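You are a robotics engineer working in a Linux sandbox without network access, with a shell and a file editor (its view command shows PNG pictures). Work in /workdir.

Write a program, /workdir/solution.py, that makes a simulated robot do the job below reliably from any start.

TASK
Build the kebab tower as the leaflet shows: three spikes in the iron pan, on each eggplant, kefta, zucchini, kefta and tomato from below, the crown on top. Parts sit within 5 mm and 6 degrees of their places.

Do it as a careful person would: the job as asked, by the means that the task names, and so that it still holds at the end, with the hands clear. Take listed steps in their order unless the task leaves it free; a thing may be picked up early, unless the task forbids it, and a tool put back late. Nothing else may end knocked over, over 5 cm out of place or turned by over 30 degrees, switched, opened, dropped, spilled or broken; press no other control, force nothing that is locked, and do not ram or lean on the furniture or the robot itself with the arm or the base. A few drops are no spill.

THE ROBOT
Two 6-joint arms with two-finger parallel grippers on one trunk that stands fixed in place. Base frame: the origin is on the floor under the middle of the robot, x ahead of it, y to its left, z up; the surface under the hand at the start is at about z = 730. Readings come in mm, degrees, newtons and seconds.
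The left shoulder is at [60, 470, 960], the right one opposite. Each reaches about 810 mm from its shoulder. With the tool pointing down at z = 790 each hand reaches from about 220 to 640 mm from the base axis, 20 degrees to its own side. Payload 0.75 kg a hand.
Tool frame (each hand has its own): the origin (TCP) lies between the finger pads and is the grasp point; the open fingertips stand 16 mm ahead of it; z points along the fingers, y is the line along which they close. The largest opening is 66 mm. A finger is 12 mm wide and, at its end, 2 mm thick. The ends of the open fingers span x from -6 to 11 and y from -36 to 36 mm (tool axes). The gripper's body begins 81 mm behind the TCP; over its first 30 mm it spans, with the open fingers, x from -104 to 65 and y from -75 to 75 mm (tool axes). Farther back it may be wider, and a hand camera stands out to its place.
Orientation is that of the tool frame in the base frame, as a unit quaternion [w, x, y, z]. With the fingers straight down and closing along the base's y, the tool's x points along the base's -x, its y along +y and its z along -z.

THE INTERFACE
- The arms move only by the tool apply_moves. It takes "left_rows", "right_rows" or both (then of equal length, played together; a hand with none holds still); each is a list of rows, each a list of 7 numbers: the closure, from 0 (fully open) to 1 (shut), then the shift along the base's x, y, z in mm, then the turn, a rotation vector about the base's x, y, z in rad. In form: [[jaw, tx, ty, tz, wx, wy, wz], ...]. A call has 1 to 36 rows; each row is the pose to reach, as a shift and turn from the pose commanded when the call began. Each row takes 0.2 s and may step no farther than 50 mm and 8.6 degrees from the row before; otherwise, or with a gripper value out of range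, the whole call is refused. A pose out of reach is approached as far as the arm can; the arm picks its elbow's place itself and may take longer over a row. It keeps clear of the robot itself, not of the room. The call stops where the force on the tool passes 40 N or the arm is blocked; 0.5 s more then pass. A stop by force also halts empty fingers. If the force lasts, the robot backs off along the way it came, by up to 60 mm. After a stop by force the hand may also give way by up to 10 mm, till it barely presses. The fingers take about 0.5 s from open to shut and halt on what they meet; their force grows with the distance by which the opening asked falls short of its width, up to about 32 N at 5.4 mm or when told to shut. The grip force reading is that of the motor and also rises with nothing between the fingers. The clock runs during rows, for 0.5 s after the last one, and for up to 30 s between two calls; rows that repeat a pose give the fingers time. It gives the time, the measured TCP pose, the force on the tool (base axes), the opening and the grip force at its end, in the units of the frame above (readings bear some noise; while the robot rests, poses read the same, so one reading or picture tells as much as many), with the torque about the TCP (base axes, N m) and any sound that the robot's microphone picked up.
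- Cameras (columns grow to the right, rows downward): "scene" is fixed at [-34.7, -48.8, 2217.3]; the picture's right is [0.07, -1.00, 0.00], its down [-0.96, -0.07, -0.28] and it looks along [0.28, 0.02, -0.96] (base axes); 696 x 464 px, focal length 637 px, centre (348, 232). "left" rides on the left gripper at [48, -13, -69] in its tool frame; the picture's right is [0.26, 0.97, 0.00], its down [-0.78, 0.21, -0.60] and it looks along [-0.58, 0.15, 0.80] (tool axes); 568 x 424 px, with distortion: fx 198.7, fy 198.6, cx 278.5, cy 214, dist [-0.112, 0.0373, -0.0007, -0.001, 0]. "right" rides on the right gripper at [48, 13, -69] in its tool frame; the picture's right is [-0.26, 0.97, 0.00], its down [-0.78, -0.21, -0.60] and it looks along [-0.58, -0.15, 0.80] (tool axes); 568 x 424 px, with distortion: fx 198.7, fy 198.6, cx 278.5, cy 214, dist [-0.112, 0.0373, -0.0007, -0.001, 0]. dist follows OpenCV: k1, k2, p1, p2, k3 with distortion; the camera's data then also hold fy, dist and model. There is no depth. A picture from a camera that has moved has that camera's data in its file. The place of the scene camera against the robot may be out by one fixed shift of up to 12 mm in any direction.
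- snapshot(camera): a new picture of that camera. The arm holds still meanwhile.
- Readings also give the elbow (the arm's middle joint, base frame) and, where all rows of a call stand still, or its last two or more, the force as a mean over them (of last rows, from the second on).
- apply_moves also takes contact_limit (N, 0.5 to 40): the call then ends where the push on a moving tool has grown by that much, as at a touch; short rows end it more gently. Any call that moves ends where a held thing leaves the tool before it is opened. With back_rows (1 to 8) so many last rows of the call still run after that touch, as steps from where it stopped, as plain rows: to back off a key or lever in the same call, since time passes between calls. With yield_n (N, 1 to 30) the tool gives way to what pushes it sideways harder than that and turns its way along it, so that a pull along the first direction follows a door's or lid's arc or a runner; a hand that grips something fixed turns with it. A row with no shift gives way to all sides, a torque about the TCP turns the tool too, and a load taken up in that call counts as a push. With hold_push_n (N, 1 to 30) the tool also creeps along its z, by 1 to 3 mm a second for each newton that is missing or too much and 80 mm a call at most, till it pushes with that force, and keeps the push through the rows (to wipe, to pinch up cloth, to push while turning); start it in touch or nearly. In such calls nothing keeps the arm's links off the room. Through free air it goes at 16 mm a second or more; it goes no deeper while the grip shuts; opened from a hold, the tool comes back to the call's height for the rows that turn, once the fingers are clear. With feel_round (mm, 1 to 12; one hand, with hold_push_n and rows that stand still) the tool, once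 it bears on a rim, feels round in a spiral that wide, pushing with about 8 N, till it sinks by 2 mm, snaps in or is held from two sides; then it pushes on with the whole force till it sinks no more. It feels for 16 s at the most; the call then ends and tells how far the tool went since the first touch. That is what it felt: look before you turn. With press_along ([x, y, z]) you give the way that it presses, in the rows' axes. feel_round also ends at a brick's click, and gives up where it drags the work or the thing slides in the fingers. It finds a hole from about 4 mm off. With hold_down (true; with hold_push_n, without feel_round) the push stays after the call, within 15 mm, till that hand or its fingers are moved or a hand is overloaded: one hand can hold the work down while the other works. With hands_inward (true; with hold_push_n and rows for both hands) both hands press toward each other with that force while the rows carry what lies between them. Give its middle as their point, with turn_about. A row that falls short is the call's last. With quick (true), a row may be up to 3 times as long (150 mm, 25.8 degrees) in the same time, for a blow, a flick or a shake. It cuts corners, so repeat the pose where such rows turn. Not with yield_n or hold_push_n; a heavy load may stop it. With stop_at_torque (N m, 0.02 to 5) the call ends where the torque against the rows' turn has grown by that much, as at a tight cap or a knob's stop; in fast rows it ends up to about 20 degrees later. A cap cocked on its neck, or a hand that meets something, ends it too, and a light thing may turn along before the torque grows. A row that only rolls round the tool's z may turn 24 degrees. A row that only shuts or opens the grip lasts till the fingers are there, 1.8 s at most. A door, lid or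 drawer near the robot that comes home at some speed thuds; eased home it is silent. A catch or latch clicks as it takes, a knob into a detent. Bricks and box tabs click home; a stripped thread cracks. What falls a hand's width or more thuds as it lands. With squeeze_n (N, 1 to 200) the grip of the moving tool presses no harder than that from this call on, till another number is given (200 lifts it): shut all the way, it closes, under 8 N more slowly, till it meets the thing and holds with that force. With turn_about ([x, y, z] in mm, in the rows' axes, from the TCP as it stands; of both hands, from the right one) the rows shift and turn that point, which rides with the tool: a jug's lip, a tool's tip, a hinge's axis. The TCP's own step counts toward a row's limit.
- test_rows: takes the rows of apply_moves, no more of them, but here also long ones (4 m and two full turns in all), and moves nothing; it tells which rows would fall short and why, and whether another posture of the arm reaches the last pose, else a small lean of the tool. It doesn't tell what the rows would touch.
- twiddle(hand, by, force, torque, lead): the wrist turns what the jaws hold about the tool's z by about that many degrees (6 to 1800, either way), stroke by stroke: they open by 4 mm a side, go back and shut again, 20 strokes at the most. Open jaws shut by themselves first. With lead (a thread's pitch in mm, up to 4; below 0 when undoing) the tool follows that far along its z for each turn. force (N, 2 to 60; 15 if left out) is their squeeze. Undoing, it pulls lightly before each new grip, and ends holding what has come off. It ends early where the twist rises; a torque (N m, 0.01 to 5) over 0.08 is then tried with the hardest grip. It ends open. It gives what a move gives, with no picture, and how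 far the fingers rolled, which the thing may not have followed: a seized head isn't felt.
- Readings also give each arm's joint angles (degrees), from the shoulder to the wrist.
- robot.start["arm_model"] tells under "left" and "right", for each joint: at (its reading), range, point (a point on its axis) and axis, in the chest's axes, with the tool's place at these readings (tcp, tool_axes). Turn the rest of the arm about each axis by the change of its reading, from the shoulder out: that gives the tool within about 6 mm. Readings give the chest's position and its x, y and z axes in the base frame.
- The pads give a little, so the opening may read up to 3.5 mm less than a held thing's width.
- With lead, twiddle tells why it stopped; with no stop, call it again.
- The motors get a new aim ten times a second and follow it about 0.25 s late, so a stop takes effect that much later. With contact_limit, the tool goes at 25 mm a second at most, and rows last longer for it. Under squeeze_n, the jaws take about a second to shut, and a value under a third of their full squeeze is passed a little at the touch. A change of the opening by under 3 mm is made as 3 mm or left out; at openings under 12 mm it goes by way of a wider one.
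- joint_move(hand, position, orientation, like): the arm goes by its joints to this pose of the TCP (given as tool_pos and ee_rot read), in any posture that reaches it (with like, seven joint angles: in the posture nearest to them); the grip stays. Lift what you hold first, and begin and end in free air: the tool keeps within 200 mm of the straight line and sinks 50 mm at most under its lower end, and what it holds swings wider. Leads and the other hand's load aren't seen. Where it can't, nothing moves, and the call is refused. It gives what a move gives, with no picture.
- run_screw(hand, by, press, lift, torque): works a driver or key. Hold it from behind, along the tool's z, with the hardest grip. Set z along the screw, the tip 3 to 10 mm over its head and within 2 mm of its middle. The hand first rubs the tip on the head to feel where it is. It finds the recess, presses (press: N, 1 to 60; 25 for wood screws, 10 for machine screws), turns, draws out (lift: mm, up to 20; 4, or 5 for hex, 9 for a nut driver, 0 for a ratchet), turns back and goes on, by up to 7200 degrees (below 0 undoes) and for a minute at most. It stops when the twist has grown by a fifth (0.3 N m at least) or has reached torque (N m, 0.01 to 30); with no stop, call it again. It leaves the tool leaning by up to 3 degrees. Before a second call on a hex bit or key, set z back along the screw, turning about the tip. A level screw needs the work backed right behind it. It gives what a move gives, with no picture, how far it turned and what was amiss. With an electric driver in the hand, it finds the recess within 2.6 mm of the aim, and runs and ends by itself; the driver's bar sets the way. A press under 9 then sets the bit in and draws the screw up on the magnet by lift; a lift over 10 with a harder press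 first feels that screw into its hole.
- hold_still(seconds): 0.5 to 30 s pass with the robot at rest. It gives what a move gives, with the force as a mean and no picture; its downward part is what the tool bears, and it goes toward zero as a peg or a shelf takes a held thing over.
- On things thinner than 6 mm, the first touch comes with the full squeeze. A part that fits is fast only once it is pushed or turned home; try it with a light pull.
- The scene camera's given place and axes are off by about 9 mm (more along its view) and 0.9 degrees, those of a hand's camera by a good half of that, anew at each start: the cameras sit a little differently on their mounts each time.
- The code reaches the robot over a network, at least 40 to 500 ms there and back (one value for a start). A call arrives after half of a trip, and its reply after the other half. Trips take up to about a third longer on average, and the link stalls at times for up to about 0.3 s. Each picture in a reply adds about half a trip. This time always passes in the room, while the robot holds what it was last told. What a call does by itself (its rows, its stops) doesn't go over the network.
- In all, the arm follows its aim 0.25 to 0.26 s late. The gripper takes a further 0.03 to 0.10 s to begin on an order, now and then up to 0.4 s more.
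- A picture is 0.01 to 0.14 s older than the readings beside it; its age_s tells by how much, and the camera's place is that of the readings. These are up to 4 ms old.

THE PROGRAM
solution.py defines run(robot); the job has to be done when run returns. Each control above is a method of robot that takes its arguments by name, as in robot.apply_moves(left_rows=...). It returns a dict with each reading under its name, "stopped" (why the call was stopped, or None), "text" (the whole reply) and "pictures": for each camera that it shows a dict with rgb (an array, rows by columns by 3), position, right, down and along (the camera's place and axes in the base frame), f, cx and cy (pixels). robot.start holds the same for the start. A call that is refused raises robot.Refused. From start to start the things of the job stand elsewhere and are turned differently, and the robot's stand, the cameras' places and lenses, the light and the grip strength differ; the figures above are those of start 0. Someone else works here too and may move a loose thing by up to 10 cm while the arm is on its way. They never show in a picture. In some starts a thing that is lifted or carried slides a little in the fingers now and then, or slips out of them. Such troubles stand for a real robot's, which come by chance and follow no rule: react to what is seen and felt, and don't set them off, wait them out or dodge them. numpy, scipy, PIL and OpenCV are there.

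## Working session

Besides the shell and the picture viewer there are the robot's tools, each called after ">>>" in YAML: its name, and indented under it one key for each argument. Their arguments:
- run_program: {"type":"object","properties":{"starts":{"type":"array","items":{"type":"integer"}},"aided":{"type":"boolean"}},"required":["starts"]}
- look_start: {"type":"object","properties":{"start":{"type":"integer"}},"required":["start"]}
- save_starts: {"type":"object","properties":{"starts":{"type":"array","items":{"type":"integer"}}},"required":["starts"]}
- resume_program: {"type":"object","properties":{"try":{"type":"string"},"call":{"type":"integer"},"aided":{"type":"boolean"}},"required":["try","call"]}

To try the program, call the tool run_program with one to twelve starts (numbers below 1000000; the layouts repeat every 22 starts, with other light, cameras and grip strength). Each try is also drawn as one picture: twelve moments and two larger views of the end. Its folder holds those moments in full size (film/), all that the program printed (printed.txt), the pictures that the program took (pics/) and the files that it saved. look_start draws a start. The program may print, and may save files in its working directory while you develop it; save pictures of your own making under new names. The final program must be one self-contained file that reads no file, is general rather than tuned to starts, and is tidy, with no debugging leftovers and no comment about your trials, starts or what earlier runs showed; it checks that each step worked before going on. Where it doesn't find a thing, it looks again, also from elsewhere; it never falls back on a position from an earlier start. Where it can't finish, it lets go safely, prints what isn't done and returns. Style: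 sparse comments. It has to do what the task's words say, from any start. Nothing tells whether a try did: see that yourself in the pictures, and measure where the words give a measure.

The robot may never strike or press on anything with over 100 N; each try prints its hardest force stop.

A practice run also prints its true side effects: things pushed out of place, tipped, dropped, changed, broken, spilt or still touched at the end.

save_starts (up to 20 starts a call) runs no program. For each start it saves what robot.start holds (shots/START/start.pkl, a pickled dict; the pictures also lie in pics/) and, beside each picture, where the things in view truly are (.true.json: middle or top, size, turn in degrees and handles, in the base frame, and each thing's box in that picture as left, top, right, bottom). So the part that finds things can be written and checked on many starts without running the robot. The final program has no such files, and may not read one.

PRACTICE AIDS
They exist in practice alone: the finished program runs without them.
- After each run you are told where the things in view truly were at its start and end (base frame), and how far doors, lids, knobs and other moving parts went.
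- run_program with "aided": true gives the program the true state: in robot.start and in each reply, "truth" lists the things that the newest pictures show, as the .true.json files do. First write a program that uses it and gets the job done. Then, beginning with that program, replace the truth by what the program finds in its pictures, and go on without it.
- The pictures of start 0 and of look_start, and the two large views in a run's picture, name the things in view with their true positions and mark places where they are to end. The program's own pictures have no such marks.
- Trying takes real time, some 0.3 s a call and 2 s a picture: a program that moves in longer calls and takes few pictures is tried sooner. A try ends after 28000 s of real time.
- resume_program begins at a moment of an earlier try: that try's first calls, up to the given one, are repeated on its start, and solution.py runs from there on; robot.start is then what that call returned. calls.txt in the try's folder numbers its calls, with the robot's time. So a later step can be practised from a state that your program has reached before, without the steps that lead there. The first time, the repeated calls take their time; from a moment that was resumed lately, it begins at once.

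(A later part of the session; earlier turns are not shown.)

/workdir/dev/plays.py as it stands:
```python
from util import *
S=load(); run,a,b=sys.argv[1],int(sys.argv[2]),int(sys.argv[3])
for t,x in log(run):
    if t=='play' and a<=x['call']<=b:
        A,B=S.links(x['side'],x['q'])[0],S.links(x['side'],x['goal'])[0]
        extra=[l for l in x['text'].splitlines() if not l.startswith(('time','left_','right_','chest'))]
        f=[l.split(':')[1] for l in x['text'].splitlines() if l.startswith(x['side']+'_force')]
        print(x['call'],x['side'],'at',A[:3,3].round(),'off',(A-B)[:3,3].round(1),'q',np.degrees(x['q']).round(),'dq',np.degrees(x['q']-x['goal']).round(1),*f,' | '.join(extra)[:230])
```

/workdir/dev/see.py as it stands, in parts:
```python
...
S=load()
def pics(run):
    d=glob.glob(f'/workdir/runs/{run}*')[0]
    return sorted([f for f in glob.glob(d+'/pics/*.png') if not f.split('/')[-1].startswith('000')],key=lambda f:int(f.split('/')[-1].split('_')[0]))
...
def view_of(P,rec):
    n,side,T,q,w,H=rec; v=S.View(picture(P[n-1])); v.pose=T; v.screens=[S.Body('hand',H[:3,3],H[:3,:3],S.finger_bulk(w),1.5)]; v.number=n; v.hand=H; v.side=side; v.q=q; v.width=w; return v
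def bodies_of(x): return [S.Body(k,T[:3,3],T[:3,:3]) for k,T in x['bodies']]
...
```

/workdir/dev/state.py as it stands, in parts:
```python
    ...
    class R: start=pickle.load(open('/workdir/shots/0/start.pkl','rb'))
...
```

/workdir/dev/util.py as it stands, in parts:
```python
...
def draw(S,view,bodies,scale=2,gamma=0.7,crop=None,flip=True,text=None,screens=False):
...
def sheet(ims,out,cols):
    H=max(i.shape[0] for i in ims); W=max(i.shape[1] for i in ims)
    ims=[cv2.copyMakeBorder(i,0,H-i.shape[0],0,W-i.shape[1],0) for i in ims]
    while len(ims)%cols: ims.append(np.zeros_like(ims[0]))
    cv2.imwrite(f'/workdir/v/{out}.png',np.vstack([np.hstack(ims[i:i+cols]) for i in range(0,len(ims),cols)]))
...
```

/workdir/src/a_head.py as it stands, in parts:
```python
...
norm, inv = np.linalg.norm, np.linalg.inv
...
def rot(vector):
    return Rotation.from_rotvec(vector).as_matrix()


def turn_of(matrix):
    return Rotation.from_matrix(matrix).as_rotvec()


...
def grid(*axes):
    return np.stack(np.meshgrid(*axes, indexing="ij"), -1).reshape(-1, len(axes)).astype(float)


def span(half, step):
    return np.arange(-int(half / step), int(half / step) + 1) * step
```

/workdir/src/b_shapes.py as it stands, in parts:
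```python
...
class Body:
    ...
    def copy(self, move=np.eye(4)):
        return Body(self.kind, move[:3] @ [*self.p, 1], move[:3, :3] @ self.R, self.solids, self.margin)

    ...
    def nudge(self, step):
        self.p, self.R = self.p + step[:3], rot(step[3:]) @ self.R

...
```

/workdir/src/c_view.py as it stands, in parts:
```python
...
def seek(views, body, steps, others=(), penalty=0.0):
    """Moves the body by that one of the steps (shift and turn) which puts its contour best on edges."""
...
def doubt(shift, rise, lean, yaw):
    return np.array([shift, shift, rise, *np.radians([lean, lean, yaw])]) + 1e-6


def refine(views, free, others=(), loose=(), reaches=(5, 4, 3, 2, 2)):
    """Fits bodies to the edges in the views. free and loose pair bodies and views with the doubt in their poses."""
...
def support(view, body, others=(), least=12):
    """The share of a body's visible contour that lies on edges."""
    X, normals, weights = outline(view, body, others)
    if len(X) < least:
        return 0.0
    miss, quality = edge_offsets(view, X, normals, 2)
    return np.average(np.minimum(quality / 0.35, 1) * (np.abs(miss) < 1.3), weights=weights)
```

View /workdir/v/a.png

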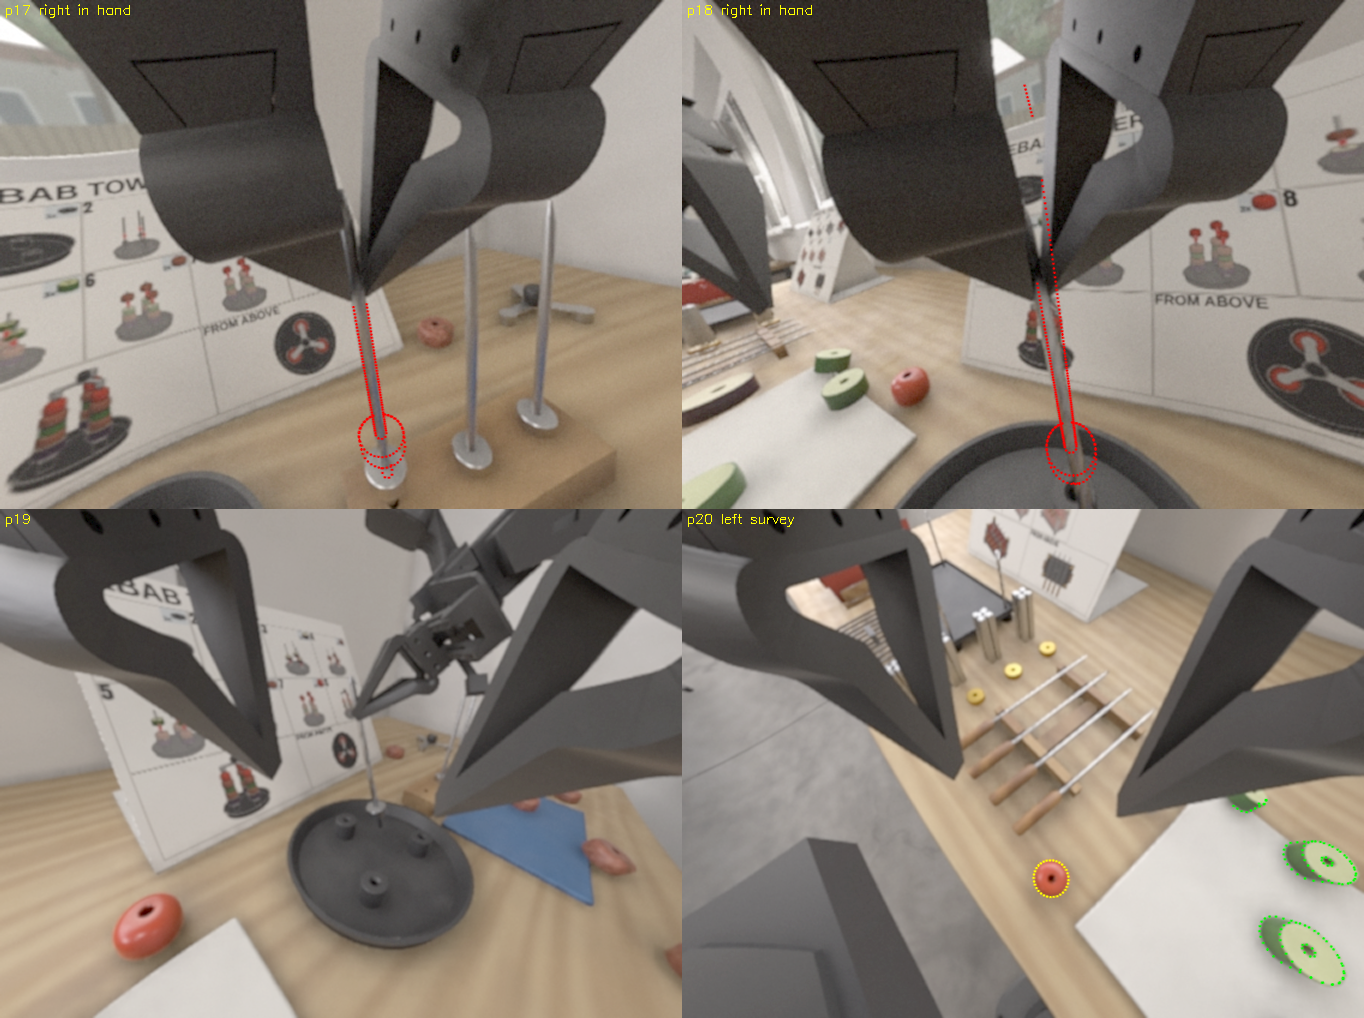

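```bash
cd /workdir && cat src/c_view.py src/d_find.py; cat dev/state.py dev/hooks.py
```

```text
# ---------------------------------------------------------------- pictures and model fitting

def sample(image, uv):
    flat = uv.reshape(-1, 2).astype(np.float32)
    padded = np.zeros((-(-len(flat) // 1024) * 1024, 2), np.float32)
    padded[:len(flat)] = flat
    values = cv2.remap(image, padded.reshape(-1, 1024, 2), None, cv2.INTER_LINEAR, borderMode=cv2.BORDER_REPLICATE)
    return values.reshape(len(padded), -1)[:len(flat)].reshape(uv.shape[:-1] + image.shape[2:])


class View:
    """A picture with its camera's pose and the things known to stand in the way."""

    def __init__(self, picture):
        self.C = np.array(picture["position"], float)
        self.R = Rotation.from_matrix(np.c_[picture["right"], picture["down"], picture["along"]]).as_matrix()
        self.f = np.array([picture["f"], picture.get("fy", picture["f"])])
        self.c = np.array([picture["cx"], picture["cy"]]) - 0.5
        self.dist = np.array(picture.get("dist", np.zeros(5)), float)
        self.rgb = np.asarray(picture["rgb"])
        self.size = np.array(self.rgb.shape[1::-1])
        self.screens = []
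        level = np.log(cv2.GaussianBlur(self.rgb.astype(np.float32), (0, 0), 0.7) + 6)
        r, g, b = cv2.split(level)
        self.tint = cv2.merge([r - g, g - b, (r + g + b) / 3])
        tone = cv2.GaussianBlur((self.rgb.astype(np.float32) + 30) ** 2, (0, 0), 0.8)
        around = cv2.GaussianBlur(tone, (0, 0), 5) * 2
        mix = np.array([[1 / 3, 1 / 3, 1 / 3], [2, -2, 0], [0, 1.5, -1.5]], np.float32)
        self.slopes = [cv2.transform(cv2.Sobel(tone, -1, *d, scale=1 / 8) / around, mix) for d in ((1, 0), (0, 1))]

    @property
    def pose(self):
        return pose(self.C, self.R)

    @pose.setter
    def pose(self, T):
        self.C, self.R = T[:3, 3].copy(), T[:3, :3].copy()

    def nudge(self, step, pivot):
        turn = rot(step[3:])
        self.C, self.R = pivot + turn @ (self.C - pivot) + step[:3], turn @ self.R

    def lens(self, Y):
        z = np.maximum(Y[..., 2], 1e-3)
        x, y = Y[..., 0] / z, Y[..., 1] / z
        k1, k2, p1, p2, k3 = self.dist
        r = np.minimum(x * x + y * y, 25)
        g = 1 + r * (k1 + r * (k2 + r * k3))
        uv = [x * g + 2 * p1 * x * y + p2 * (r + 2 * x * x), y * g + p1 * (r + 2 * y * y) + 2 * p2 * x * y]
        return np.stack(uv, -1) * self.f + self.c

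    def project(self, X):
        return self.lens((X - self.C) @ self.R)

    def sees(self, X, border=4):
        uv = self.project(X)
        return ((X - self.C) @ self.R[:, 2] > 5) & (uv > border).all(-1) & (uv < self.size - 1 - border).all(-1)

    def clear(self, X, others=()):
        free = self.sees(X)
        for body in [*self.screens, *others]:
            free[free] = ~body.hides(self.C, X[free], body.margin)
        return free

    def slope(self, uv, normals):
        return sample(self.slopes[0], uv) * normals[..., :1] + sample(self.slopes[1], uv) * normals[..., 1:]

    def edginess(self, uv, normals):
        """0..1: how surely an edge with this normal runs through these pixels."""
        gx, gy = sample(self.slopes[0], uv), sample(self.slopes[1], uv)
        across = ((gx * normals[..., :1] + gy * normals[..., 1:]) ** 2).sum(-1)
        along = ((gx * normals[..., 1:] - gy * normals[..., :1]) ** 2).sum(-1)
        strength = np.sqrt(np.maximum(across - 2 * along, 0))
        return strength / (strength + 0.04)


def outline(view, body, others=(), step=2.5):
    """Visible contour points of a body, their outward normals in the picture and their weights."""
    parts = [np.zeros((0, 7))]
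    for solid in body.solids:
        X = body.at(solid.points)
        if solid.weight == 0 or solid.facing is not None and (body.R @ solid.facing) @ unit(view.C - X[0]) < 0.12:
            continue
        Y = (X - view.C) @ view.R
        X, Y = X[Y[:, 2] > 5], Y[Y[:, 2] > 5]
        if len(X) < 2:
            continue
        hull = cv2.convexHull((Y[:, :2] / Y[:, 2:]).astype(np.float32), returnPoints=False)[:, 0]
        loop = X[np.r_[hull, hull[0]]]
        arc = np.r_[0, np.cumsum(norm(np.diff(unit(loop - view.C), axis=0), axis=1))] * view.f[0]
        marks = np.linspace(0, arc[-1], max(8, int(arc[-1] / step)), endpoint=False)
        here, ahead, behind = (np.stack([np.interp((marks + d) % arc[-1], arc, c) for c in loop.T], 1) for d in (0, 1, -1))
        tangent = unit(view.project(ahead) - view.project(behind))
        parts.append(np.c_[here, tangent[:, 1], -tangent[:, 0], np.full(len(here), solid.weight), np.zeros(len(here))])
    table = np.vstack(parts)
    table = table[view.clear(table[:, :3], [o for o in others if o is not body])]
    table = table[~body.hides(view.C, table[:, :3], -0.7)]
    return table[:, :3], table[:, 3:5], table[:, 5]


def seek(views, body, steps, others=(), penalty=0.0):
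    """Moves the body by that one of the steps (shift and turn) which puts its contour best on edges."""
    score, total = np.zeros(len(steps)), 1e-6
    turns = rot(steps[:, 3:])
    for view in views:
        X, normals, weights = outline(view, body, others, step=4)
        keep = slice(None, None, 1 + len(X) // 250)
        X, normals, weights = X[keep], normals[keep], weights[keep]
        if len(X):
            moved = (X - body.p) @ turns.transpose(0, 2, 1) + body.p + steps[:, None, :3]
            score += view.edginess(view.project(moved), normals) @ weights
            total += weights.sum()
    best = np.argmax(score / total - (penalty + 1e-6) * norm(steps * [1, 1, 1, 30, 30, 30], axis=1))
    body.nudge(steps[best])
    return score[best] / total


def edge_offsets(view, X, normals, reach):
    """For each contour point: how far along its normal the nearest good edge lies, and how good it is."""
    offsets = span(reach + 0.5, 0.5)
    line = view.project(X)[:, None] + normals[:, None] * offsets[:, None]
    strength = norm(view.slope(line, normals[:, None]), axis=-1)
    left, middle, right = strength[:, :-2], strength[:, 1:-1], strength[:, 2:]
    peaks = np.where((middle >= left) & (middle > right), np.sqrt(middle), 0) * np.exp(-0.7 * (offsets[1:-1] / reach) ** 2)
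    best, rows = peaks.argmax(1), np.arange(len(X))
    a, b, c = left[rows, best], middle[rows, best], right[rows, best]
    fine = np.clip(0.5 * (a - c) / np.minimum(a - 2 * b + c, -1e-9), -0.5, 0.5)
    quality = view.edginess(line[rows, best + 1], normals) * (peaks[rows, best] > 0)
    return offsets[best + 1] + 0.5 * fine, quality


def doubt(shift, rise, lean, yaw):
    return np.array([shift, shift, rise, *np.radians([lean, lean, yaw])]) + 1e-6


def refine(views, free, others=(), loose=(), reaches=(5, 4, 3, 2, 2)):
    """Fits bodies to the edges in the views. free and loose pair bodies and views with the doubt in their poses."""
    movers = [m for m, _ in (*free, *loose)]
    bodies = [b for b, _ in free]
    others = bodies + [other for other in others if other not in bodies]
    stiffness = np.concatenate([d for _, d in (*free, *loose)]) ** -2.0
    moved = np.zeros(len(stiffness))
    pivot = bodies[0].p.copy()
    for reach in reaches:
        rows, misses, trust = [np.zeros((0, len(moved)))], [np.zeros(0)], [np.zeros(0)]
        for view in views:
            for body in bodies:
                X, normals, weights = outline(view, body, others)
                if len(X) < 5:
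                    continue
                uv = view.project(X)
                g = np.stack([((view.project(X + 0.1 * e) - uv) * normals).sum(1) * 10 for e in np.eye(3)], 1)
                J = np.zeros((len(X), len(moved)))
                for mover, about, sign in ((body, body.p, 1), (view, pivot, -1)):
                    if mover in movers:
                        k = 6 * movers.index(mover)
                        J[:, k:k + 6] = sign * np.c_[g, np.cross(X - about, g)]
                miss, quality = edge_offsets(view, X, normals, reach)
                rows.append(J), misses.append(miss), trust.append(weights * quality)
        J, miss, trust = np.vstack(rows), np.concatenate(misses), np.concatenate(trust)
        step = np.zeros(len(moved))
        for width in (reach, reach / 2, reach / 3, reach / 3):
            w = trust / (1 + ((miss - J @ step) / width) ** 2) ** 2
            step = np.linalg.solve(J.T @ (J * w[:, None]) + np.diag(stiffness), J.T @ (w * miss) - stiffness * moved)
        moved += step
        for mover, part in zip(movers, step.reshape(-1, 6)):
            mover.nudge(part) if isinstance(mover, Body) else mover.nudge(part, pivot)


def support(view, body, others=(), least=12):
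    """The share of a body's visible contour that lies on edges."""
    X, normals, weights = outline(view, body, others)
    if len(X) < least:
        return 0.0
    miss, quality = edge_offsets(view, X, normals, 2)
    return np.average(np.minimum(quality / 0.35, 1) * (np.abs(miss) < 1.3), weights=weights)
# ---------------------------------------------------------------- finding things on the table

AREA = (np.arange(215, 800, 2.0), np.arange(-660, 520, 2.0))
MAP = grid(*AREA).reshape(len(AREA[0]), len(AREA[1]), 2)


class Plan:
    """A view laid flat on a level plane, in colours relative to the table's wood."""

    def __init__(self, view, height):
        self.X = np.dstack([MAP, np.full(MAP.shape[:2], TABLE + height)])
        coarse = self.X[::2, ::2].reshape(-1, 3)
        seen = view.clear(coarse) & (unit(view.C - coarse)[:, 2] > 0.35)
        self.seen = np.kron(seen.reshape(self.X[::2, ::2].shape[:2]), np.ones((2, 2)))[:MAP.shape[0], :MAP.shape[1]]
        self.seen = self.seen.astype(np.float32)
        self.red, self.yellow, self.light = cv2.split(sample(view.tint, view.project(self.X)) - wood(view))

    def like(self, red, yellow, red_spread, yellow_spread):
        return np.exp(-((self.red - red) / red_spread) ** 2 - ((self.yellow - yellow) / yellow_spread) ** 2)

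    def grey(self):
        return self.like(-0.18, -0.28, 0.16, 0.17)

    def mean(self, values, inner, outer):
        reach = span(outer, 2)
        r = np.hypot(*np.meshgrid(reach, reach))
        kernel = ((r >= inner) & (r <= outer)).astype(np.float32)
        share = cv2.filter2D(self.seen, -1, kernel / kernel.sum())
        return cv2.filter2D((values * self.seen).astype(np.float32), -1, kernel / kernel.sum()) / (share + 0.1) * 1.1

    def peaks(self, score, least, apart):
        top = (score == ndimage.maximum_filter(score, int(apart) | 1)) & (score > least) & (self.seen > 0)
        return self.X[top][np.argsort(-score[top])]


def wood(view):
    X = grid(np.arange(250, 800, 8), np.arange(-600, 600, 8), [TABLE])
    tints = sample(view.tint, view.project(X[view.sees(X)]))
    woody = (tints[:, 0] > 0.08) & (tints[:, 0] < 0.36) & (tints[:, 1] > 0.22) & (tints[:, 1] < 0.55) & (tints[:, 2] > 3.5)
    return np.median(tints[woody], 0) if woody.sum() > 60 else np.array([0.21, 0.33, 4.6], np.float32)


def colours(view, body, others=()):
    """The tints of the visible face of a convex body, relative to wood."""
    X = body.at(body.solids[0].points)
    X = np.vstack([body.p + (X - body.p) * k for k in (0.35, 0.6, 0.85)])
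    X = X[view.clear(X, others)]
    return sample(view.tint, view.project(X)) - wood(view) if len(X) else np.zeros((0, 3))


def food_kind(view, body, others=()):
    tints = colours(view, body, others)
    if len(tints) < 20:
        return None
    red, yellow = np.median(tints[:, :2], 0)
    green = np.mean(tints[:, 1] - tints[:, 0]) / 2
    if red > 0.17 and green > -0.36:
        return "kefta" if green < -0.1 and red < 0.55 and yellow > -0.3 else "eggplant" if yellow < -0.3 else None
    if red > 0.17:
        return "tomato" if yellow > -0.3 else "eggplant"
    return "zucchini" if green > 0.075 else "eggplant"


def food_marks(view):
    plan = Plan(view, 14)
    skin = plan.light < -0.3
    marks = {
        "eggplant": np.maximum(plan.like(-0.14, -0.07, 0.07, 0.12), skin * plan.like(0.1, -0.55, 0.22, 0.2)),
        "zucchini": np.maximum(plan.like(-0.23, 0.0, 0.08, 0.14), (plan.red < -0.28) * (plan.yellow > -0.15)),
        "kefta": plan.like(0.33, -0.1, 0.17, 0.14),
        "tomato": np.clip((plan.red - 0.4) / 0.2, 0, 1) * (plan.yellow > -0.3),
    }
    found = []
    for kind, mark in marks.items():
        radius = FOOD[kind][0]
        score = plan.mean(mark, 0, 0.85 * radius) - plan.mean(mark, 1.5 * radius, 2 * radius)
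        found += [(kind, X) for X in plan.peaks(score, 0.25, 21)[:12]]
    return found


def fit_food(views, food, reach, others=(), thorough=True):
    """Fits food that lies flat, leans on something or stands on its rim, and scores the fit."""
    radius, half = FOOD[food.kind]
    leans = [UP] + [spin(a) @ [0.28, 0, 0.96] for a in range(0, 360, 60)]
    rims = [spin(a) @ [1, 0, 0] for a in range(0, 180, 30)]
    sight, fits = views[0].C - food.p, []
    for axes in ([food.axis], leans, rims)[:3 if thorough else 1]:
        for axis in axes:
            rise = (radius - half) * (int(abs(axis[2]) < 0.5) - int(food.lean > 60))
            fresh = Body(food.kind, food.p + sight * rise / max(sight[2], 0.4 * norm(sight)), leaning(axis))
            seek(views, fresh, slides(reach, reach / 7), others)
            refine(views, [(fresh, doubt(5, 3, 7, 7))], others, [(view, doubt(1, 1, 0.2, 0.2)) for view in views[1:]])
            fresh.R = leaning(fresh.axis * np.copysign(1, fresh.axis @ (food.axis if fresh.lean > 60 else UP)))
            fresh.score = agreement(views, fresh, others)
            fits.append((fresh.score - 0.04 * (fresh.lean > 30) - 0.02 * (len(fits) > 0), fresh))
        if max(score for score, _ in fits) > 0.86:
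            break
    return max(fits, key=lambda fit: fit[0])[1]


def find_food(view, near=None, known=(), thorough=True):
    fits = []
    for kind, X in food_marks(view):
        if (near is None or gap(X, near) < 140) and all(gap(X, body.p) > 20 for body in known):
            food = fit_food([view], Body(kind, X), 10, known, False)
            if food_kind(view, food, known) == kind:
                fits.append(fit_food([view], food, 10, known) if thorough and 0.25 < food.score < 0.86 else food)
    found = []
    for food in sorted(fits, key=lambda food: -food.score):
        if food.score > 0.55 and food_kind(view, food, known) == food.kind and all(gap(food.p, other.p) > 30 for other in found):
            found.append(food)
    return found


def slides(half, step):
    return grid(span(half, step), span(half, step), [0], [0], [0], [0])


def agreement(views, body, others=()):
    """The mean support in the better half of the views that show the body."""
    scores = sorted(filter(None, (support(view, body, others) for view in views)))
    return np.mean(scores[len(scores) // 2:]) if scores else 0.0


def nearest(views, point, count=4):
    return sorted((v for v in views if v.clear(point[None])[0]), key=lambda v: norm(v.C - point))[:count]


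def blobs(views, height, mark, inner, outer, least):
    """Places where the views agree on a round patch with a different surround."""
    total, count = 0, 0.3
    for view in views:
        plan = Plan(view, height)
        close = plan.seen * np.minimum(1, (300 / norm(plan.X - view.C, axis=-1)) ** 4)
        total, count = total + close * (plan.mean(mark(plan), 0, inner) - plan.mean(mark(plan), *outer)), count + close
    plan.seen = count - 0.3
    return plan.peaks(total / count, least, inner * 1.5)


def find_pan(views, least=0.6):
    fits = []
    for X in blobs(views, 20, lambda plan: plan.grey() * (plan.light < -0.15), 85, (104, 124), 0.2)[:3]:
        pan, seeing = Body("pan", X - 20 * UP, solids=SHAPES["pan"][:1]), nearest(views, X)
        seek(seeing, pan, slides(21, 1.5))
        refine(seeing, [(pan, doubt(10, 2, 2, 0))])
        fits.append((agreement(seeing, pan), pan))
    score, pan = max(fits, key=lambda fit: fit[0], default=(0, None))
    return pan if score > least else None


def turn_pan(views, pan):
    """Turns the pan so that its sockets lie on the dark holes in the views."""
    yaws, score = np.arange(0, 120, 0.5), 0
    holes = about(2, np.radians(yaws))[:, None] @ (CORNERS + (SOCKET - 1.5) * UP)[..., None]
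    rim = np.array([spin(a) @ [7, 0, 1.5] for a in range(0, 360, 30)])
    for view in views:
        here = Body("pan", pan.p, solids=SHAPES["pan"][:1])
        refine([view], [(here, doubt(4, 2, 0.5, 0))])
        X = here.p + holes[..., 0]
        dip = np.percentile(sample(view.tint, view.project(X[..., None, :] + rim))[..., 2], 25, axis=-1)
        dip -= sample(view.tint, view.project(X))[..., 2]
        score = score + (np.clip(dip, -0.1, 0.5) * view.clear(X.reshape(-1, 3)).reshape(dip.shape)).sum(1)
    return Body("pan", [*pan.p[:2], TABLE], spin(yaws[np.argmax(ndimage.gaussian_filter1d(score, 2, mode="wrap"))]))


def find_spikes(views, others=()):
    """Spikes that stand in the rack."""
    found = []
    for X in blobs(views, COLLAR + 4, Plan.grey, 10, (15, 22), 0.12)[:12]:
        spike = Body("spike", X - COLLAR * UP, solids=SHAPES["spike"][:3])
        seeing = nearest(views, X, 3)
        seek(seeing, spike, slides(7, 0.7), others)
        refine(seeing, [(spike, doubt(5, 1, 1, 0))], others, [(v, doubt(1, 1, 0.3, 0.3)) for v in seeing[1:]], (3, 2, 2))
        rod = Body("spike", spike.p, spike.R, SHAPES["spike"][:1])
        spike.score = agreement(seeing, rod, others)
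        if spike.score > 0.5 and all(gap(spike.p, other.p) > 30 for other in found):
            found.append(spike)
    return sorted(found, key=lambda spike: -spike.score)[:3]


def find_crown(views):
    fits = []
    for X in blobs(views, KNOB - 4, lambda plan: plan.grey() * (plan.light < -0.4), 12, (22, 34), 0.12)[:6]:
        seeing = nearest(views, X, 3)
        for yaw in range(0, 120, 10):
            crown = Body("crown", [*X[:2], TABLE], spin(yaw))
            fits.append((seek(seeing, crown, slides(12, 2)), crown, seeing))
    fits = sorted(fits, key=lambda fit: -fit[0])[:3]
    for _, crown, seeing in fits:
        refine(seeing, [(crown, doubt(5, 1.5, 1, 8))])
        crown.score = agreement(seeing, crown)
    return max((crown for _, crown, _ in fits if crown.score > 0.5), key=lambda crown: crown.score, default=None)


def find_fixtures(views, pan):
    """Maps of the ground's height and of the distance to the leaflet and the wall."""
    plans = [Plan(view, BOARD) for view in views]
    weights = [plan.seen * np.minimum(1, (300 / norm(plan.X - view.C, axis=-1)) ** 4) for plan, view in zip(plans, views)]

    def patch(mark, where, least):
        share = sum(w * mark(plan) for w, plan in zip(weights, plans)) / (sum(weights) + 0.02)
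        patches, count = ndimage.label(ndimage.binary_opening((share > least) & where, iterations=3))
        largest = (patches == np.bincount(patches.ravel(), minlength=2)[1:].argmax() + 1).astype(np.uint8)
        return cv2.findNonZero(largest) if count else np.zeros((1, 1, 2), np.int32)

    tall, raised = (MAP[..., 1] < -650).astype(np.uint8), np.zeros(MAP.shape[:2], np.uint8)
    behind = (MAP[..., 0] > pan.p[0] + 100) & (np.abs(MAP[..., 1] - pan.p[1]) < 330)
    cv2.fillConvexPoly(tall, cv2.convexHull(patch(lambda p: p.yellow < -0.17, behind, 0.8)), 1)
    for mark in (lambda p: (p.red < -0.08) & (np.abs(p.yellow + 0.35) < 0.15) & (p.light > -0.1), lambda p: (p.red < -0.3) & (p.yellow < -0.52)):
        corners = cv2.boxPoints(cv2.minAreaRect(patch(mark, (MAP[..., 0] < 660) & (tall == 0), 0.5)))
        cv2.fillConvexPoly(raised, corners.round().astype(int), 1)
    return TABLE + BOARD * raised, 2 * ndimage.distance_transform_edt(tall == 0)


def on_map(values, X):
    cell = np.clip(((X[..., :2] - MAP[0, 0]) / 2).round().astype(int), 0, np.array(MAP.shape[:2]) - 1)
    return values[cell[..., 0], cell[..., 1]]
from see import *
import dev.hooks as H
def cook(run):
    L=log(run); sc=[x for t,x in L if t=='scene'][0]; B=bodies_of([x for t,x in L if t=='show' and x['name']=='survey'][0])
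    class R: start=pickle.load(open('/workdir/shots/0/start.pkl','rb'))
    c=S.Cook(R); c.scene.ground,c.scene.wall=sc['ground'],sc['wall']
    for a,(o,t,m) in zip(c.arms,sc['arms']): a.offsets,a.tool,a.mount=o,t,m
    c.scene.pan=B[-1]; c.scene.loose=B[:-1]; c.scene.rack+=[S.Body('rack',[*b.p[:2],730]) for b in B if b.kind=='spike']
    return c
import pickle, time, numpy as np
np.set_printoptions(precision=2,suppress=True,linewidth=220)
LOG=[]; NOTES=[]; N=[0]; CALLS=[0]
def note(*a):
    NOTES.append('[c%d p%d %ds] '%(CALLS[0],N[0],time.process_time())+' '.join(str(round(float(x),2)) if isinstance(x,(float,np.floating)) else str(x) for x in a))
def trace(tag,**k): LOG.append((tag,dict(k,call=CALLS[0])))
def count(): N[0]+=1; return N[0]
def show(tag,views,bodies):
    trace('show',name=tag,views=[(v.number,v.arm.side,v.pose,v.q,v.width,v.arm.place(v.q)) for v in views],bodies=[(b.kind,b.pose) for b in bodies])
def finish():
    open('notes.txt','w').write('\n'.join(NOTES)+'\n'); pickle.dump(LOG,open('log.pkl','wb'))
class Counted:
    def __init__(s,r): s.r=r; s.start=r.start; s.Refused=r.Refused
    def __getattr__(s,k):
        f=getattr(s.r,k)
        def g(**a):
            r=f(**a); CALLS[0]+=1
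            t=r.get('text','')
            if any(w in t.lower() for w in('click','thud','sound','heard','crack')): note('SOUND',[l for l in t.splitlines() if any(w in l.lower() for w in('click','thud','sound','heard','crack'))])
            return r
        return g
```

```bash
cd /workdir && cat > dev/t20.py <<'E'
from state import *
run='014_start13'; P=pics(run); L=[x for t,x in log(run) if t=='show']
for x in L:
    if x['name'] in('in hand','measure'):
        B=bodies_of(x); v=view_of(P,x['views'][0]); print(x['name'],[r[0] for r in x['views']],(np.linalg.inv(v.hand)@B[0].pose)[:3,3],B[0].lean)
X=[x for x in L if x['name']=='measure']
ims=[]
for x in X[:3]:
    V=[view_of(P,r) for r in x['views']]; V[1].screens+=V[0].screens
    H=V[0].hand; axes=H[:3,:3]
    x0=[y for y in L if y['name']=='in hand'][0]; hold=np.linalg.inv(view_of(P,x0['views'][0]).hand)@bodies_of(x0)[0].pose
    b=S.Body('spike',np.zeros(3)); b.pose=H@hold
    mv=S.grid(S.span(10,2),S.span(30,2),np.radians(S.span(30,1.5)))
    turns=mv[:,2:]*axes[:,1]; lever=b.p-H[:3]@[*S.PAD,1]
    across=np.cross(axes[:,1],b.axis)
    b0=b.copy()
    s=S.seek(V,b,np.c_[mv[:,:1]*across+mv[:,1:2]*b.axis+S.rot(turns)@lever-lever,turns])
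    S.refine(V,[(b,S.doubt(3,3,3,0))],[],[(V[1],S.doubt(2,2,.3,.3))])
    g=H[:3]@[*S.PAD,1]
    print(s,[S.support(v,b) for v in V],'lean',b.lean,'turn',np.degrees(S.turn_of(b.R@b0.R.T))@axes,'pad in spike',(g-b.p)@b.R,(g-b0.p)@b0.R)
    ims+=[draw(S,v,[b],1,.6) for v in V]
sheet(ims,'a',2)
E
cd dev && python3 t20.py
```

```text
in hand [17] [77.1  -0.19 95.3 ] 0.1757994914811284
in hand [18] [78.64 -1.91 89.51] 8.287779066438286
in hand [27] [79.25 -3.22 93.97] 4.666317164136711
measure [27, 28] [79.31 -3.61 93.93] 4.787991880010205
in hand [36] [81.24 -5.28 94.  ] 0.8489101573086824
measure [36, 37] [81.57 -5.42 93.81] 1.2773175111585904
in hand [45] [81.56 -5.42 93.92] 0.9792068166554861
measure [45, 46] [81.72 -4.99 94.  ] 0.13186886720702537
0.43105557008592615 [np.float64(0.8498054146991835), np.float64(0.8163878353208366)] lean 16.13941556171894 turn [ 0.2  16.43 -0.12] pad in spike [ -0.76  -0.25 141.1 ] [  0.79  -0.08 114.5 ]
0.4140268256128501 [np.float64(0.8529411764705882), np.float64(0.798302072935501)] lean 20.42204094634857 turn [-0.54 16.3   0.17] pad in spike [ -1.37   0.53 142.3 ] [  0.79  -0.08 114.5 ]
0.3809019868774542 [np.float64(0.6965120569427092), np.float64(0.725408607792238)] lean 20.72520217772658 turn [-0.77 15.67  0.46] pad in spike [ -6.34   2.44 131.35] [  0.79  -0.08 114.5 ]
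```

View /workdir/v/a.png

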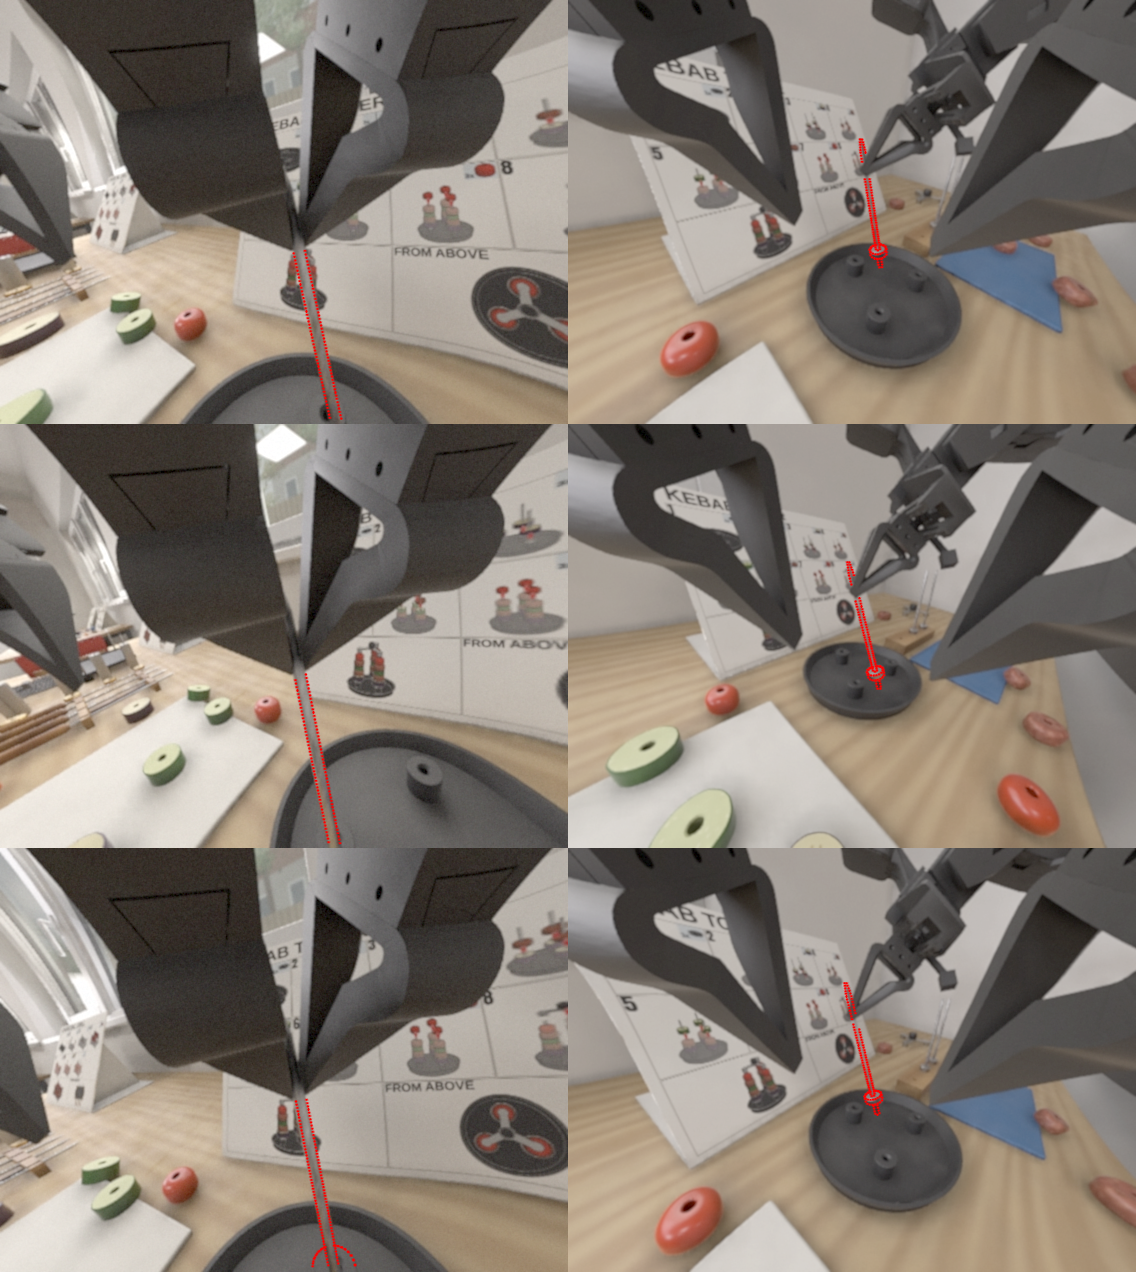

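```bash
cd /workdir && cat > dev/t21.py <<'E'
from state import *
run='014_start13'; P=pics(run); L=[x for t,x in log(run) if t=='show']
x0=[y for y in L if y['name']=='in hand'][0]
v=view_of(P,x0['views'][0]); H=v.hand; axes=H[:3,:3]; b=bodies_of(x0)[0]; b0=b.copy(); g=H[:3]@[*S.PAD,1]
for sl in range(0,36,3):
  best=[]
  for a in range(-8,17,1):
    b=b0.copy(); turn=np.radians(a)*axes[:,1]; lever=b.p-g-sl*b.axis
    b.nudge(np.r_[g+S.rot(turn)@lever-b.p,turn]); best.append((S.seek([v],b,np.zeros((1,6))),a))
  print(sl,np.round(max(best),2))
for t,x in log(run):
    if t=='play' and 39<=x['call']<=44: print(x['call'],[l for l in x['text'].splitlines() if l.startswith(('right_force','right_moment','right_grip','right_tool'))])
E
cd dev && python3 t21.py; cd ..; grep -h "in hand" runs/014_start*/notes.txt | python3 -c "
import sys,re,numpy as np
for l in sys.stdin:
    m=re.findall(r'\[([^\]]*)\]',l); d=np.array(m[2].split(),float)
    if np.linalg.norm(d)>2.5: print(l.strip()[:150])
" | head -40
```

```text
0 [ 0.52 -2.  ]
3 [ 0.51 -3.  ]
6 [ 0.51 -3.  ]
9 [0.52 0.  ]
12 [ 0.52 -1.  ]
15 [0.57 3.  ]
18 [0.62 2.  ]
21 [0.64 1.  ]
24 [0.66 0.  ]
27 [ 0.69 -1.  ]
30 [ 0.67 -2.  ]
33 [ 0.64 -3.  ]
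39 ['right_tool_pos: [535.2, -145.6, 856.9]', 'right_force: [0.0, 0.1, 2.4]', 'right_moment: [-0.02, 0.03, -0.04]', 'right_grip_width: 19.2', 'right_grip_force: 0.0']
41 ['right_tool_pos: [536.2, -145.7, 902.0]', 'right_force: [1.6, 1.2, -4.7]', 'right_moment: [0.08, -0.15, 0.16]', 'right_grip_width: 5.0', 'right_grip_force: 30.4']
43 ['right_tool_pos: [566.4, 6.6, 901.1]', 'right_force: [-7.4, -7.5, -0.6]', 'right_moment: [-0.13, 0.11, 0.0]', 'right_grip_width: 5.0', 'right_grip_force: 30.8']
44 ['right_tool_pos: [566.9, 6.9, 901.4]', 'right_force: [-6.4, -6.4, -0.5]', 'right_moment: [-0.1, 0.05, 0.0]', 'right_grip_width: 5.0', 'right_grip_force: 30.4']
[c190 p82 38s]   in hand 1 [-1.5  -0.44 14.1 ] [-4.97 -0.44  2.73] lean 19.94 score 0.93 width 41.3
[c46 p19 25s]   in hand 3 [78.64 -1.91 89.51] [ 1.54 -1.72 -5.79] lean 8.29 score 0.37 width 5.0
[c70 p28 33s]   in hand 3 [79.25 -3.22 93.97] [ 2.15 -3.03 -1.33] lean 4.67 score 0.44 width 5.0
[c94 p37 41s]   in hand 3 [81.24 -5.28 94.  ] [ 1.94 -1.67  0.07] lean 0.85 score 0.56 width 5.0
[c171 p75 40s]   in hand 1 [ 5.4  -0.61 13.62] [ 2.19 -0.16  4.01] lean 4.46 score 0.75 width 41.4
[c46 p19 26s]   in hand 3 [ 71.87   0.5  120.47] [12.77  0.45 13.54] lean 1.68 score 0.69 width 4.9
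[c76 p34 29s]   in hand 1 [ 63.48  -0.08 105.15] [ 4.89  0.   -1.  ] lean 1.05 score 0.8 width 4.9
```

```bash
cd /workdir && grep -n "TROUBLE\|RELAY\|STOPPED\|LOST\|SOUND\|NOT ENT" runs/014_start{8,9,10,11,12,14,15}/notes.txt | cut -c9-330; grep -l "12.77" runs/014*/notes.txt; grep -l "lean 19.94" runs/014*/notes.txt
```

```text
_start8/notes.txt:210:[c291 p129 63s] TROUBLE there is no room for this grip on the kefta
_start8/notes.txt:312:[c431 p192 79s] TROUBLE the crown is not where it was
_start9/notes.txt:61:[c76 p34 29s]   NOT ENTERED
_start10/notes.txt:25:[c34 p14 25s] TROUBLE no hand can bring the kefta to its place
_start10/notes.txt:252:[c355 p156 58s] TROUBLE no hand can bring the kefta to its place
_start10/notes.txt:259:[c387 p170 72s] TROUBLE no hand can bring the kefta to its place
_start10/notes.txt:268:[c421 p185 86s] TROUBLE there is no room for this grip on the kefta
_start10/notes.txt:270:[c421 p185 89s] TROUBLE no hand can bring the kefta to its place
_start10/notes.txt:277:[c453 p199 102s] TROUBLE no hand can bring the kefta to its place
_start11/notes.txt:68:[c87 p37 31s] STOPPED right None 32.72 ["right joints allow a turn about the tool's z of: [180.0, -170.0]"]
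_start11/notes.txt:69:[c87 p37 31s] TROUBLE the right arm stopped short (None)
_start11/notes.txt:70:[c88 p37 31s] LOST spike [ 455.69 -100.03  776.59]
_start11/notes.txt:174:[c244 p104 57s] TROUBLE the hand does not get down to the kefta
_start11/notes.txt:179:[c252 p106 58s] TROUBLE the hand does not get down to the kefta
_start11/notes.txt:184:[c259 p108 60s] TROUBLE the hand does not get down to the kefta
_start11/notes.txt:286:[c398 p171 81s] TROUBLE the kefta is not where it was
_start11/notes.txt:296:[c432 p186 95s] TROUBLE the kefta is not where it was
_start11/notes.txt:306:[c466 p201 106s] TROUBLE the kefta is not where it was
_start11/notes.txt:316:[c500 p216 116s] TROUBLE the kefta is not where it was
_start11/notes.txt:326:[c534 p231 126s] TROUBLE the kefta is not where it was
_start11/notes.txt:336:[c568 p246 138s] TROUBLE the kefta is not where it was
_start11/notes.txt:346:[c602 p261 150s] TROUBLE the kefta is not where it was
_start12/notes.txt:83:[c113 p48 31s] SOUND ['heard: thud']
_start14/notes.txt:85:[c115 p50 32s] SOUND ['heard: thud']
_start15/notes.txt:25:[c34 p14 27s] TROUBLE no hand can bring the eggplant to its place
_start15/notes.txt:96:[c125 p56 36s] SOUND ['heard: thud']
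_start15/notes.txt:116:[c151 p69 40s] TROUBLE no hand can bring the eggplant to its place
_start15/notes.txt:132:[c183 p83 52s] TROUBLE no hand can bring the eggplant to its place
_start15/notes.txt:148:[c215 p97 65s] TROUBLE no hand can bring the eggplant to its place
_start15/notes.txt:164:[c247 p111 77s] TROUBLE no hand can bring the eggplant to its place
runs/014_start9/notes.txt
runs/014_start12/notes.txt
```

```bash
cd /workdir && sed -n '56,75p;168,200p;280,297p' runs/014_start11/notes.txt | cut -c1-230; python3 dev/plays.py 014_start11 84 88 | cut -c1-250
```

```text
[c73 p32 30s]   in hand 1 [ 56.87  -0.17 106.47] [ 0.21 -0.    0.05] lean 1.15 score 0.86 width 4.9
[c73 p32 30s]   measure side shift [ 1.81  1.97 -0.64] base moved [0.38 0.57 0.82] lean 0.41 0.52 scores [0.9  0.82 0.73 0.69]
[c73 p32 30s]   miss [-0.25 -1.    9.34] above 27.0 force [1.1, 1.1, 2.3]
[c78 p34 30s]   PLACED spike [-0.98 -0.89  0.7 ] 0.31 [0.89 0.74] ['eggplant', 'eggplant']
[c78 p34 30s] FETCH spike 2 [ 599.75 -297.14  733.88] costs [1.19]
[c78 p34 30s]   pick right heading 17.88 tilt 30.0 rise 0.0
[c80 p35 30s]   confirm spike [ 0.96 -0.48 -0.38] lean 0.09 score 0.9
[c80 p35 30s]   confirm kefta [ 0.23 -0.51  0.39] lean 1.72 score 0.95
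[c82 p36 31s]   confirm spike [ 0.66  0.38 -1.25] lean 0.44 score 0.85
[c84 p36 31s]   gripped 4.9 of 5.3 miss [0.68 0.03 1.02] 28.9
[c86 p37 31s]   in hand 3 [ 57.94  -0.61 107.66] [-1.61 -0.72  0.93] lean 1.89 score 0.49 width 4.9
[c86 p37 31s]   approach cost 0.32 height 0.0 heading 48.39 [46.4  28.73 92.35 -1.53 35.08 -3.96]
[c87 p37 31s] STOPPED right None 32.72 ["right joints allow a turn about the tool's z of: [180.0, -170.0]"]
[c87 p37 31s] TROUBLE the right arm stopped short (None)
[c88 p37 31s] LOST spike [ 455.69 -100.03  776.59]
[c122 p51 43s] found kefta [ 441.48 -139.36  747.17] lean 18.55 score 0.99
[c122 p51 43s] found tomato [498.86 395.3  745.54] lean 4.39 score 1.0
[c122 p51 43s] found tomato [354.12 384.35 745.79] lean 6.96 score 1.0
[c122 p51 43s] found kefta [ 420.09 -418.67  745.41] lean 15.63 score 1.0
[c122 p51 43s] found kefta [ 333.4  -409.44  741.87] lean 0.59 score 0.98
[c231 p100 55s]   miss [  0.53  -0.16 109.59] above 127.5 force [-0.8, -2.1, 1.6]
[c236 p102 56s]   PLACED kefta [ 0.6  -0.25  0.27] 0.45 [0.92 0.95] ['kefta', 'kefta']
[c236 p102 56s] FETCH kefta 1 [ 334.43 -409.65  742.32] costs [10005.41    17.31    33.11    11.1     22.88 10005.71    17.2     40.28    10.66    23.46]
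[c236 p102 56s]   pick right heading -99.69 tilt 35.0 rise 2.74
[c239 p103 57s]   confirm kefta [ 0.15 -0.24 -0.76] lean 0.1 score 0.95
[c241 p104 57s]   confirm kefta [0.   0.43 0.17] lean 0.17 score 0.89
[c244 p104 57s] TROUBLE the hand does not get down to the kefta
[c244 p104 58s] FETCH kefta 1 [ 334.59 -409.46  741.73] costs [10005.41    19.21    33.11    11.1     22.88 10005.71    18.83    40.28    10.66    23.46]
[c244 p104 58s]   pick right heading 137.77 tilt 35.0 rise 1.99
[c247 p105 58s]   confirm kefta [ 1.02 -1.45  2.21] lean 3.03 score 0.86
[c249 p106 58s]   confirm kefta [-0.35 -0.3  -1.03] lean 1.15 score 0.89
[c252 p106 58s] TROUBLE the hand does not get down to the kefta
[c252 p106 59s] FETCH kefta 1 [ 335.25 -411.2   742.91] costs [10005.41    19.86    33.11    11.1     22.88 10005.71    19.42    40.28    10.66    23.46]
[c252 p106 59s]   pick right heading 90.72 tilt 30.0 rise 2.61
[c254 p107 59s]   confirm kefta [-2.3  -0.01  0.08] lean 1.35 score 0.93
[c256 p108 60s]   confirm kefta [ 0.3  -0.36 -0.37] lean 1.08 score 0.86
[c259 p108 60s] TROUBLE the hand does not get down to the kefta
[c259 p108 61s] FETCH kefta 1 [ 674.29 -290.81  740.53] costs [10005.41    22.29    33.11    11.1     22.88 10005.71    21.85    40.28    10.66    23.46]
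[c259 p108 61s]   pick right heading 4.28 tilt 30.0 rise 3.35
[c261 p109 61s]   confirm kefta [4.61 0.2  3.14] lean 1.9 score 0.97
[c263 p110 61s]   confirm kefta [-2.18 -0.29 -2.99] lean 0.45 score 0.87
[c265 p110 61s]   gripped 42.9 of 43.6 miss [3.64 0.83 2.34] 3.0
[c267 p111 61s]   in hand 1 [ 0.11 -0.12  9.14] [-0.72 -0.12  0.9 ] lean 0.92 score 0.89 width 42.9
[c267 p111 61s]   approach cost 4.93 height 17.25 heading 35.51 [ 58.89  38.83  86.22 -26.98  32.82  39.95]
[c271 p113 62s]   in hand 1 [ 0.17 -0.16  8.65] [ 0.06 -0.04 -0.49] lean 0.99 score 0.82 width 42.9
[c271 p113 62s]   measure side shift [3.02 0.98 0.47] base moved [1.67 2.21 0.07] lean 1.22 0.39 scores [0.86 0.95 0.79 0.76]
[c271 p113 62s]   miss [ -1.11  -3.12 135.73] above 127.5 force [1.4, 1.0, 2.9]
[c274 p115 62s]   in hand 1 [ 0.04 -0.1   8.87] [-0.1   0.06  0.16] lean 0.41 score 0.78 width 42.9
[c274 p115 62s]   measure side shift [ 1.7   0.8  -0.19] base moved [-0.12 -0.31 -0.1 ] lean 0.47 0.32 scores [0.78 0.86 0.8  0.72]
[c274 p115 62s]   miss [  1.59   0.45 128.05] above 127.5 force [0.1, 0.2, 2.0]
[c277 p117 62s]   in hand 1 [ 0.03 -0.07  8.73] [-0.06  0.01 -0.02] lean 0.6 score 0.77 width 42.9
[c277 p117 62s]   measure side shift [ 1.76  0.83 -0.24] base moved [ 0.42 -0.31 -0.  ] lean 0.6 0.3 scores [0.82 0.81 0.76 0.69]
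[c277 p117 62s]   miss [  0.1   -0.47 111.06] above 127.5 force [-0.4, 0.9, 2.1]
[c391 p168 74s]   measure side shift [-0.45 -0.01 -0.89] base moved [-1.21  0.58 -0.  ] lean 0.51 0.33 scores [0.85 0.92 0.95 0.9 ]
[c391 p168 74s]   miss [ 0.31 -0.17 66.73] above 83.5 force [1.0, 0.0, 2.3]
[c396 p170 75s]   PLACED kefta [-1.36  0.95  0.67] 0.65 [0.85 0.96] ['kefta', 'eggplant']
[c396 p170 75s] FETCH kefta 1 [645.38 -71.75 740.52] costs [10003.94    23.21 10003.98    23.89]
[c396 p170 75s]   pick right heading 36.57 tilt 45.0 rise 3.6
[c398 p171 81s]   confirm kefta [1.63 1.36 0.17] lean 0.83 score 0.69
[c398 p171 81s] TROUBLE the kefta is not where it was
[c430 p185 93s] found tomato [354.33 384.47 745.15] lean 7.71 score 1.0
[c430 p185 93s] found tomato [499.37 394.81 745.1 ] lean 4.11 score 1.0
[c430 p185 93s] found kefta [ 442.41 -139.07  746.01] lean 22.16 score 0.97
[c430 p185 93s] found kefta [644.05 -71.49 741.69] lean 1.22 score 0.78
[c430 p185 93s] found tomato [670.08 318.57 744.96] lean 1.36 score 1.0
[c430 p185 93s] found crown [ 638.83 -435.45  728.88] lean 0.56 score 0.86
[c430 p185 94s] FETCH kefta 1 [644.05 -71.49 741.69] costs [10003.94    20.64 10003.98    21.32]
[c430 p185 94s]   pick right heading 34.94 tilt 45.0 rise 2.7
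[c432 p186 94s]   confirm kefta [ 3.03  0.78 -0.89] lean 0.66 score 0.68
[c432 p186 95s] TROUBLE the kefta is not where it was
[c464 p200 104s] found tomato [354.67 383.74 747.26] lean 5.39 score 1.0
85 right at [ 594. -308.  893.] off [ 0.   0.8 -1.1] q [17. 29. 85. -2. 40. -3.] dq [ 0.1  0.2 -0.2  0.1  0.1 -0.2]  [0.6, 0.6, -5.5] right joints allow a turn about the tool's z of: [170.0, -170.0]
87 right at [ 454. -109.  893.] off [ 22.5 -23.4   1.4] q [43. 25. 90. -3. 41. -5.] dq [-3.1 -0.1 -0.2 -1.4  0.4 -1.3]  [10.9, -0.4, -1.0] right joints allow a turn about the tool's z of: [180.0, -170.0]
```

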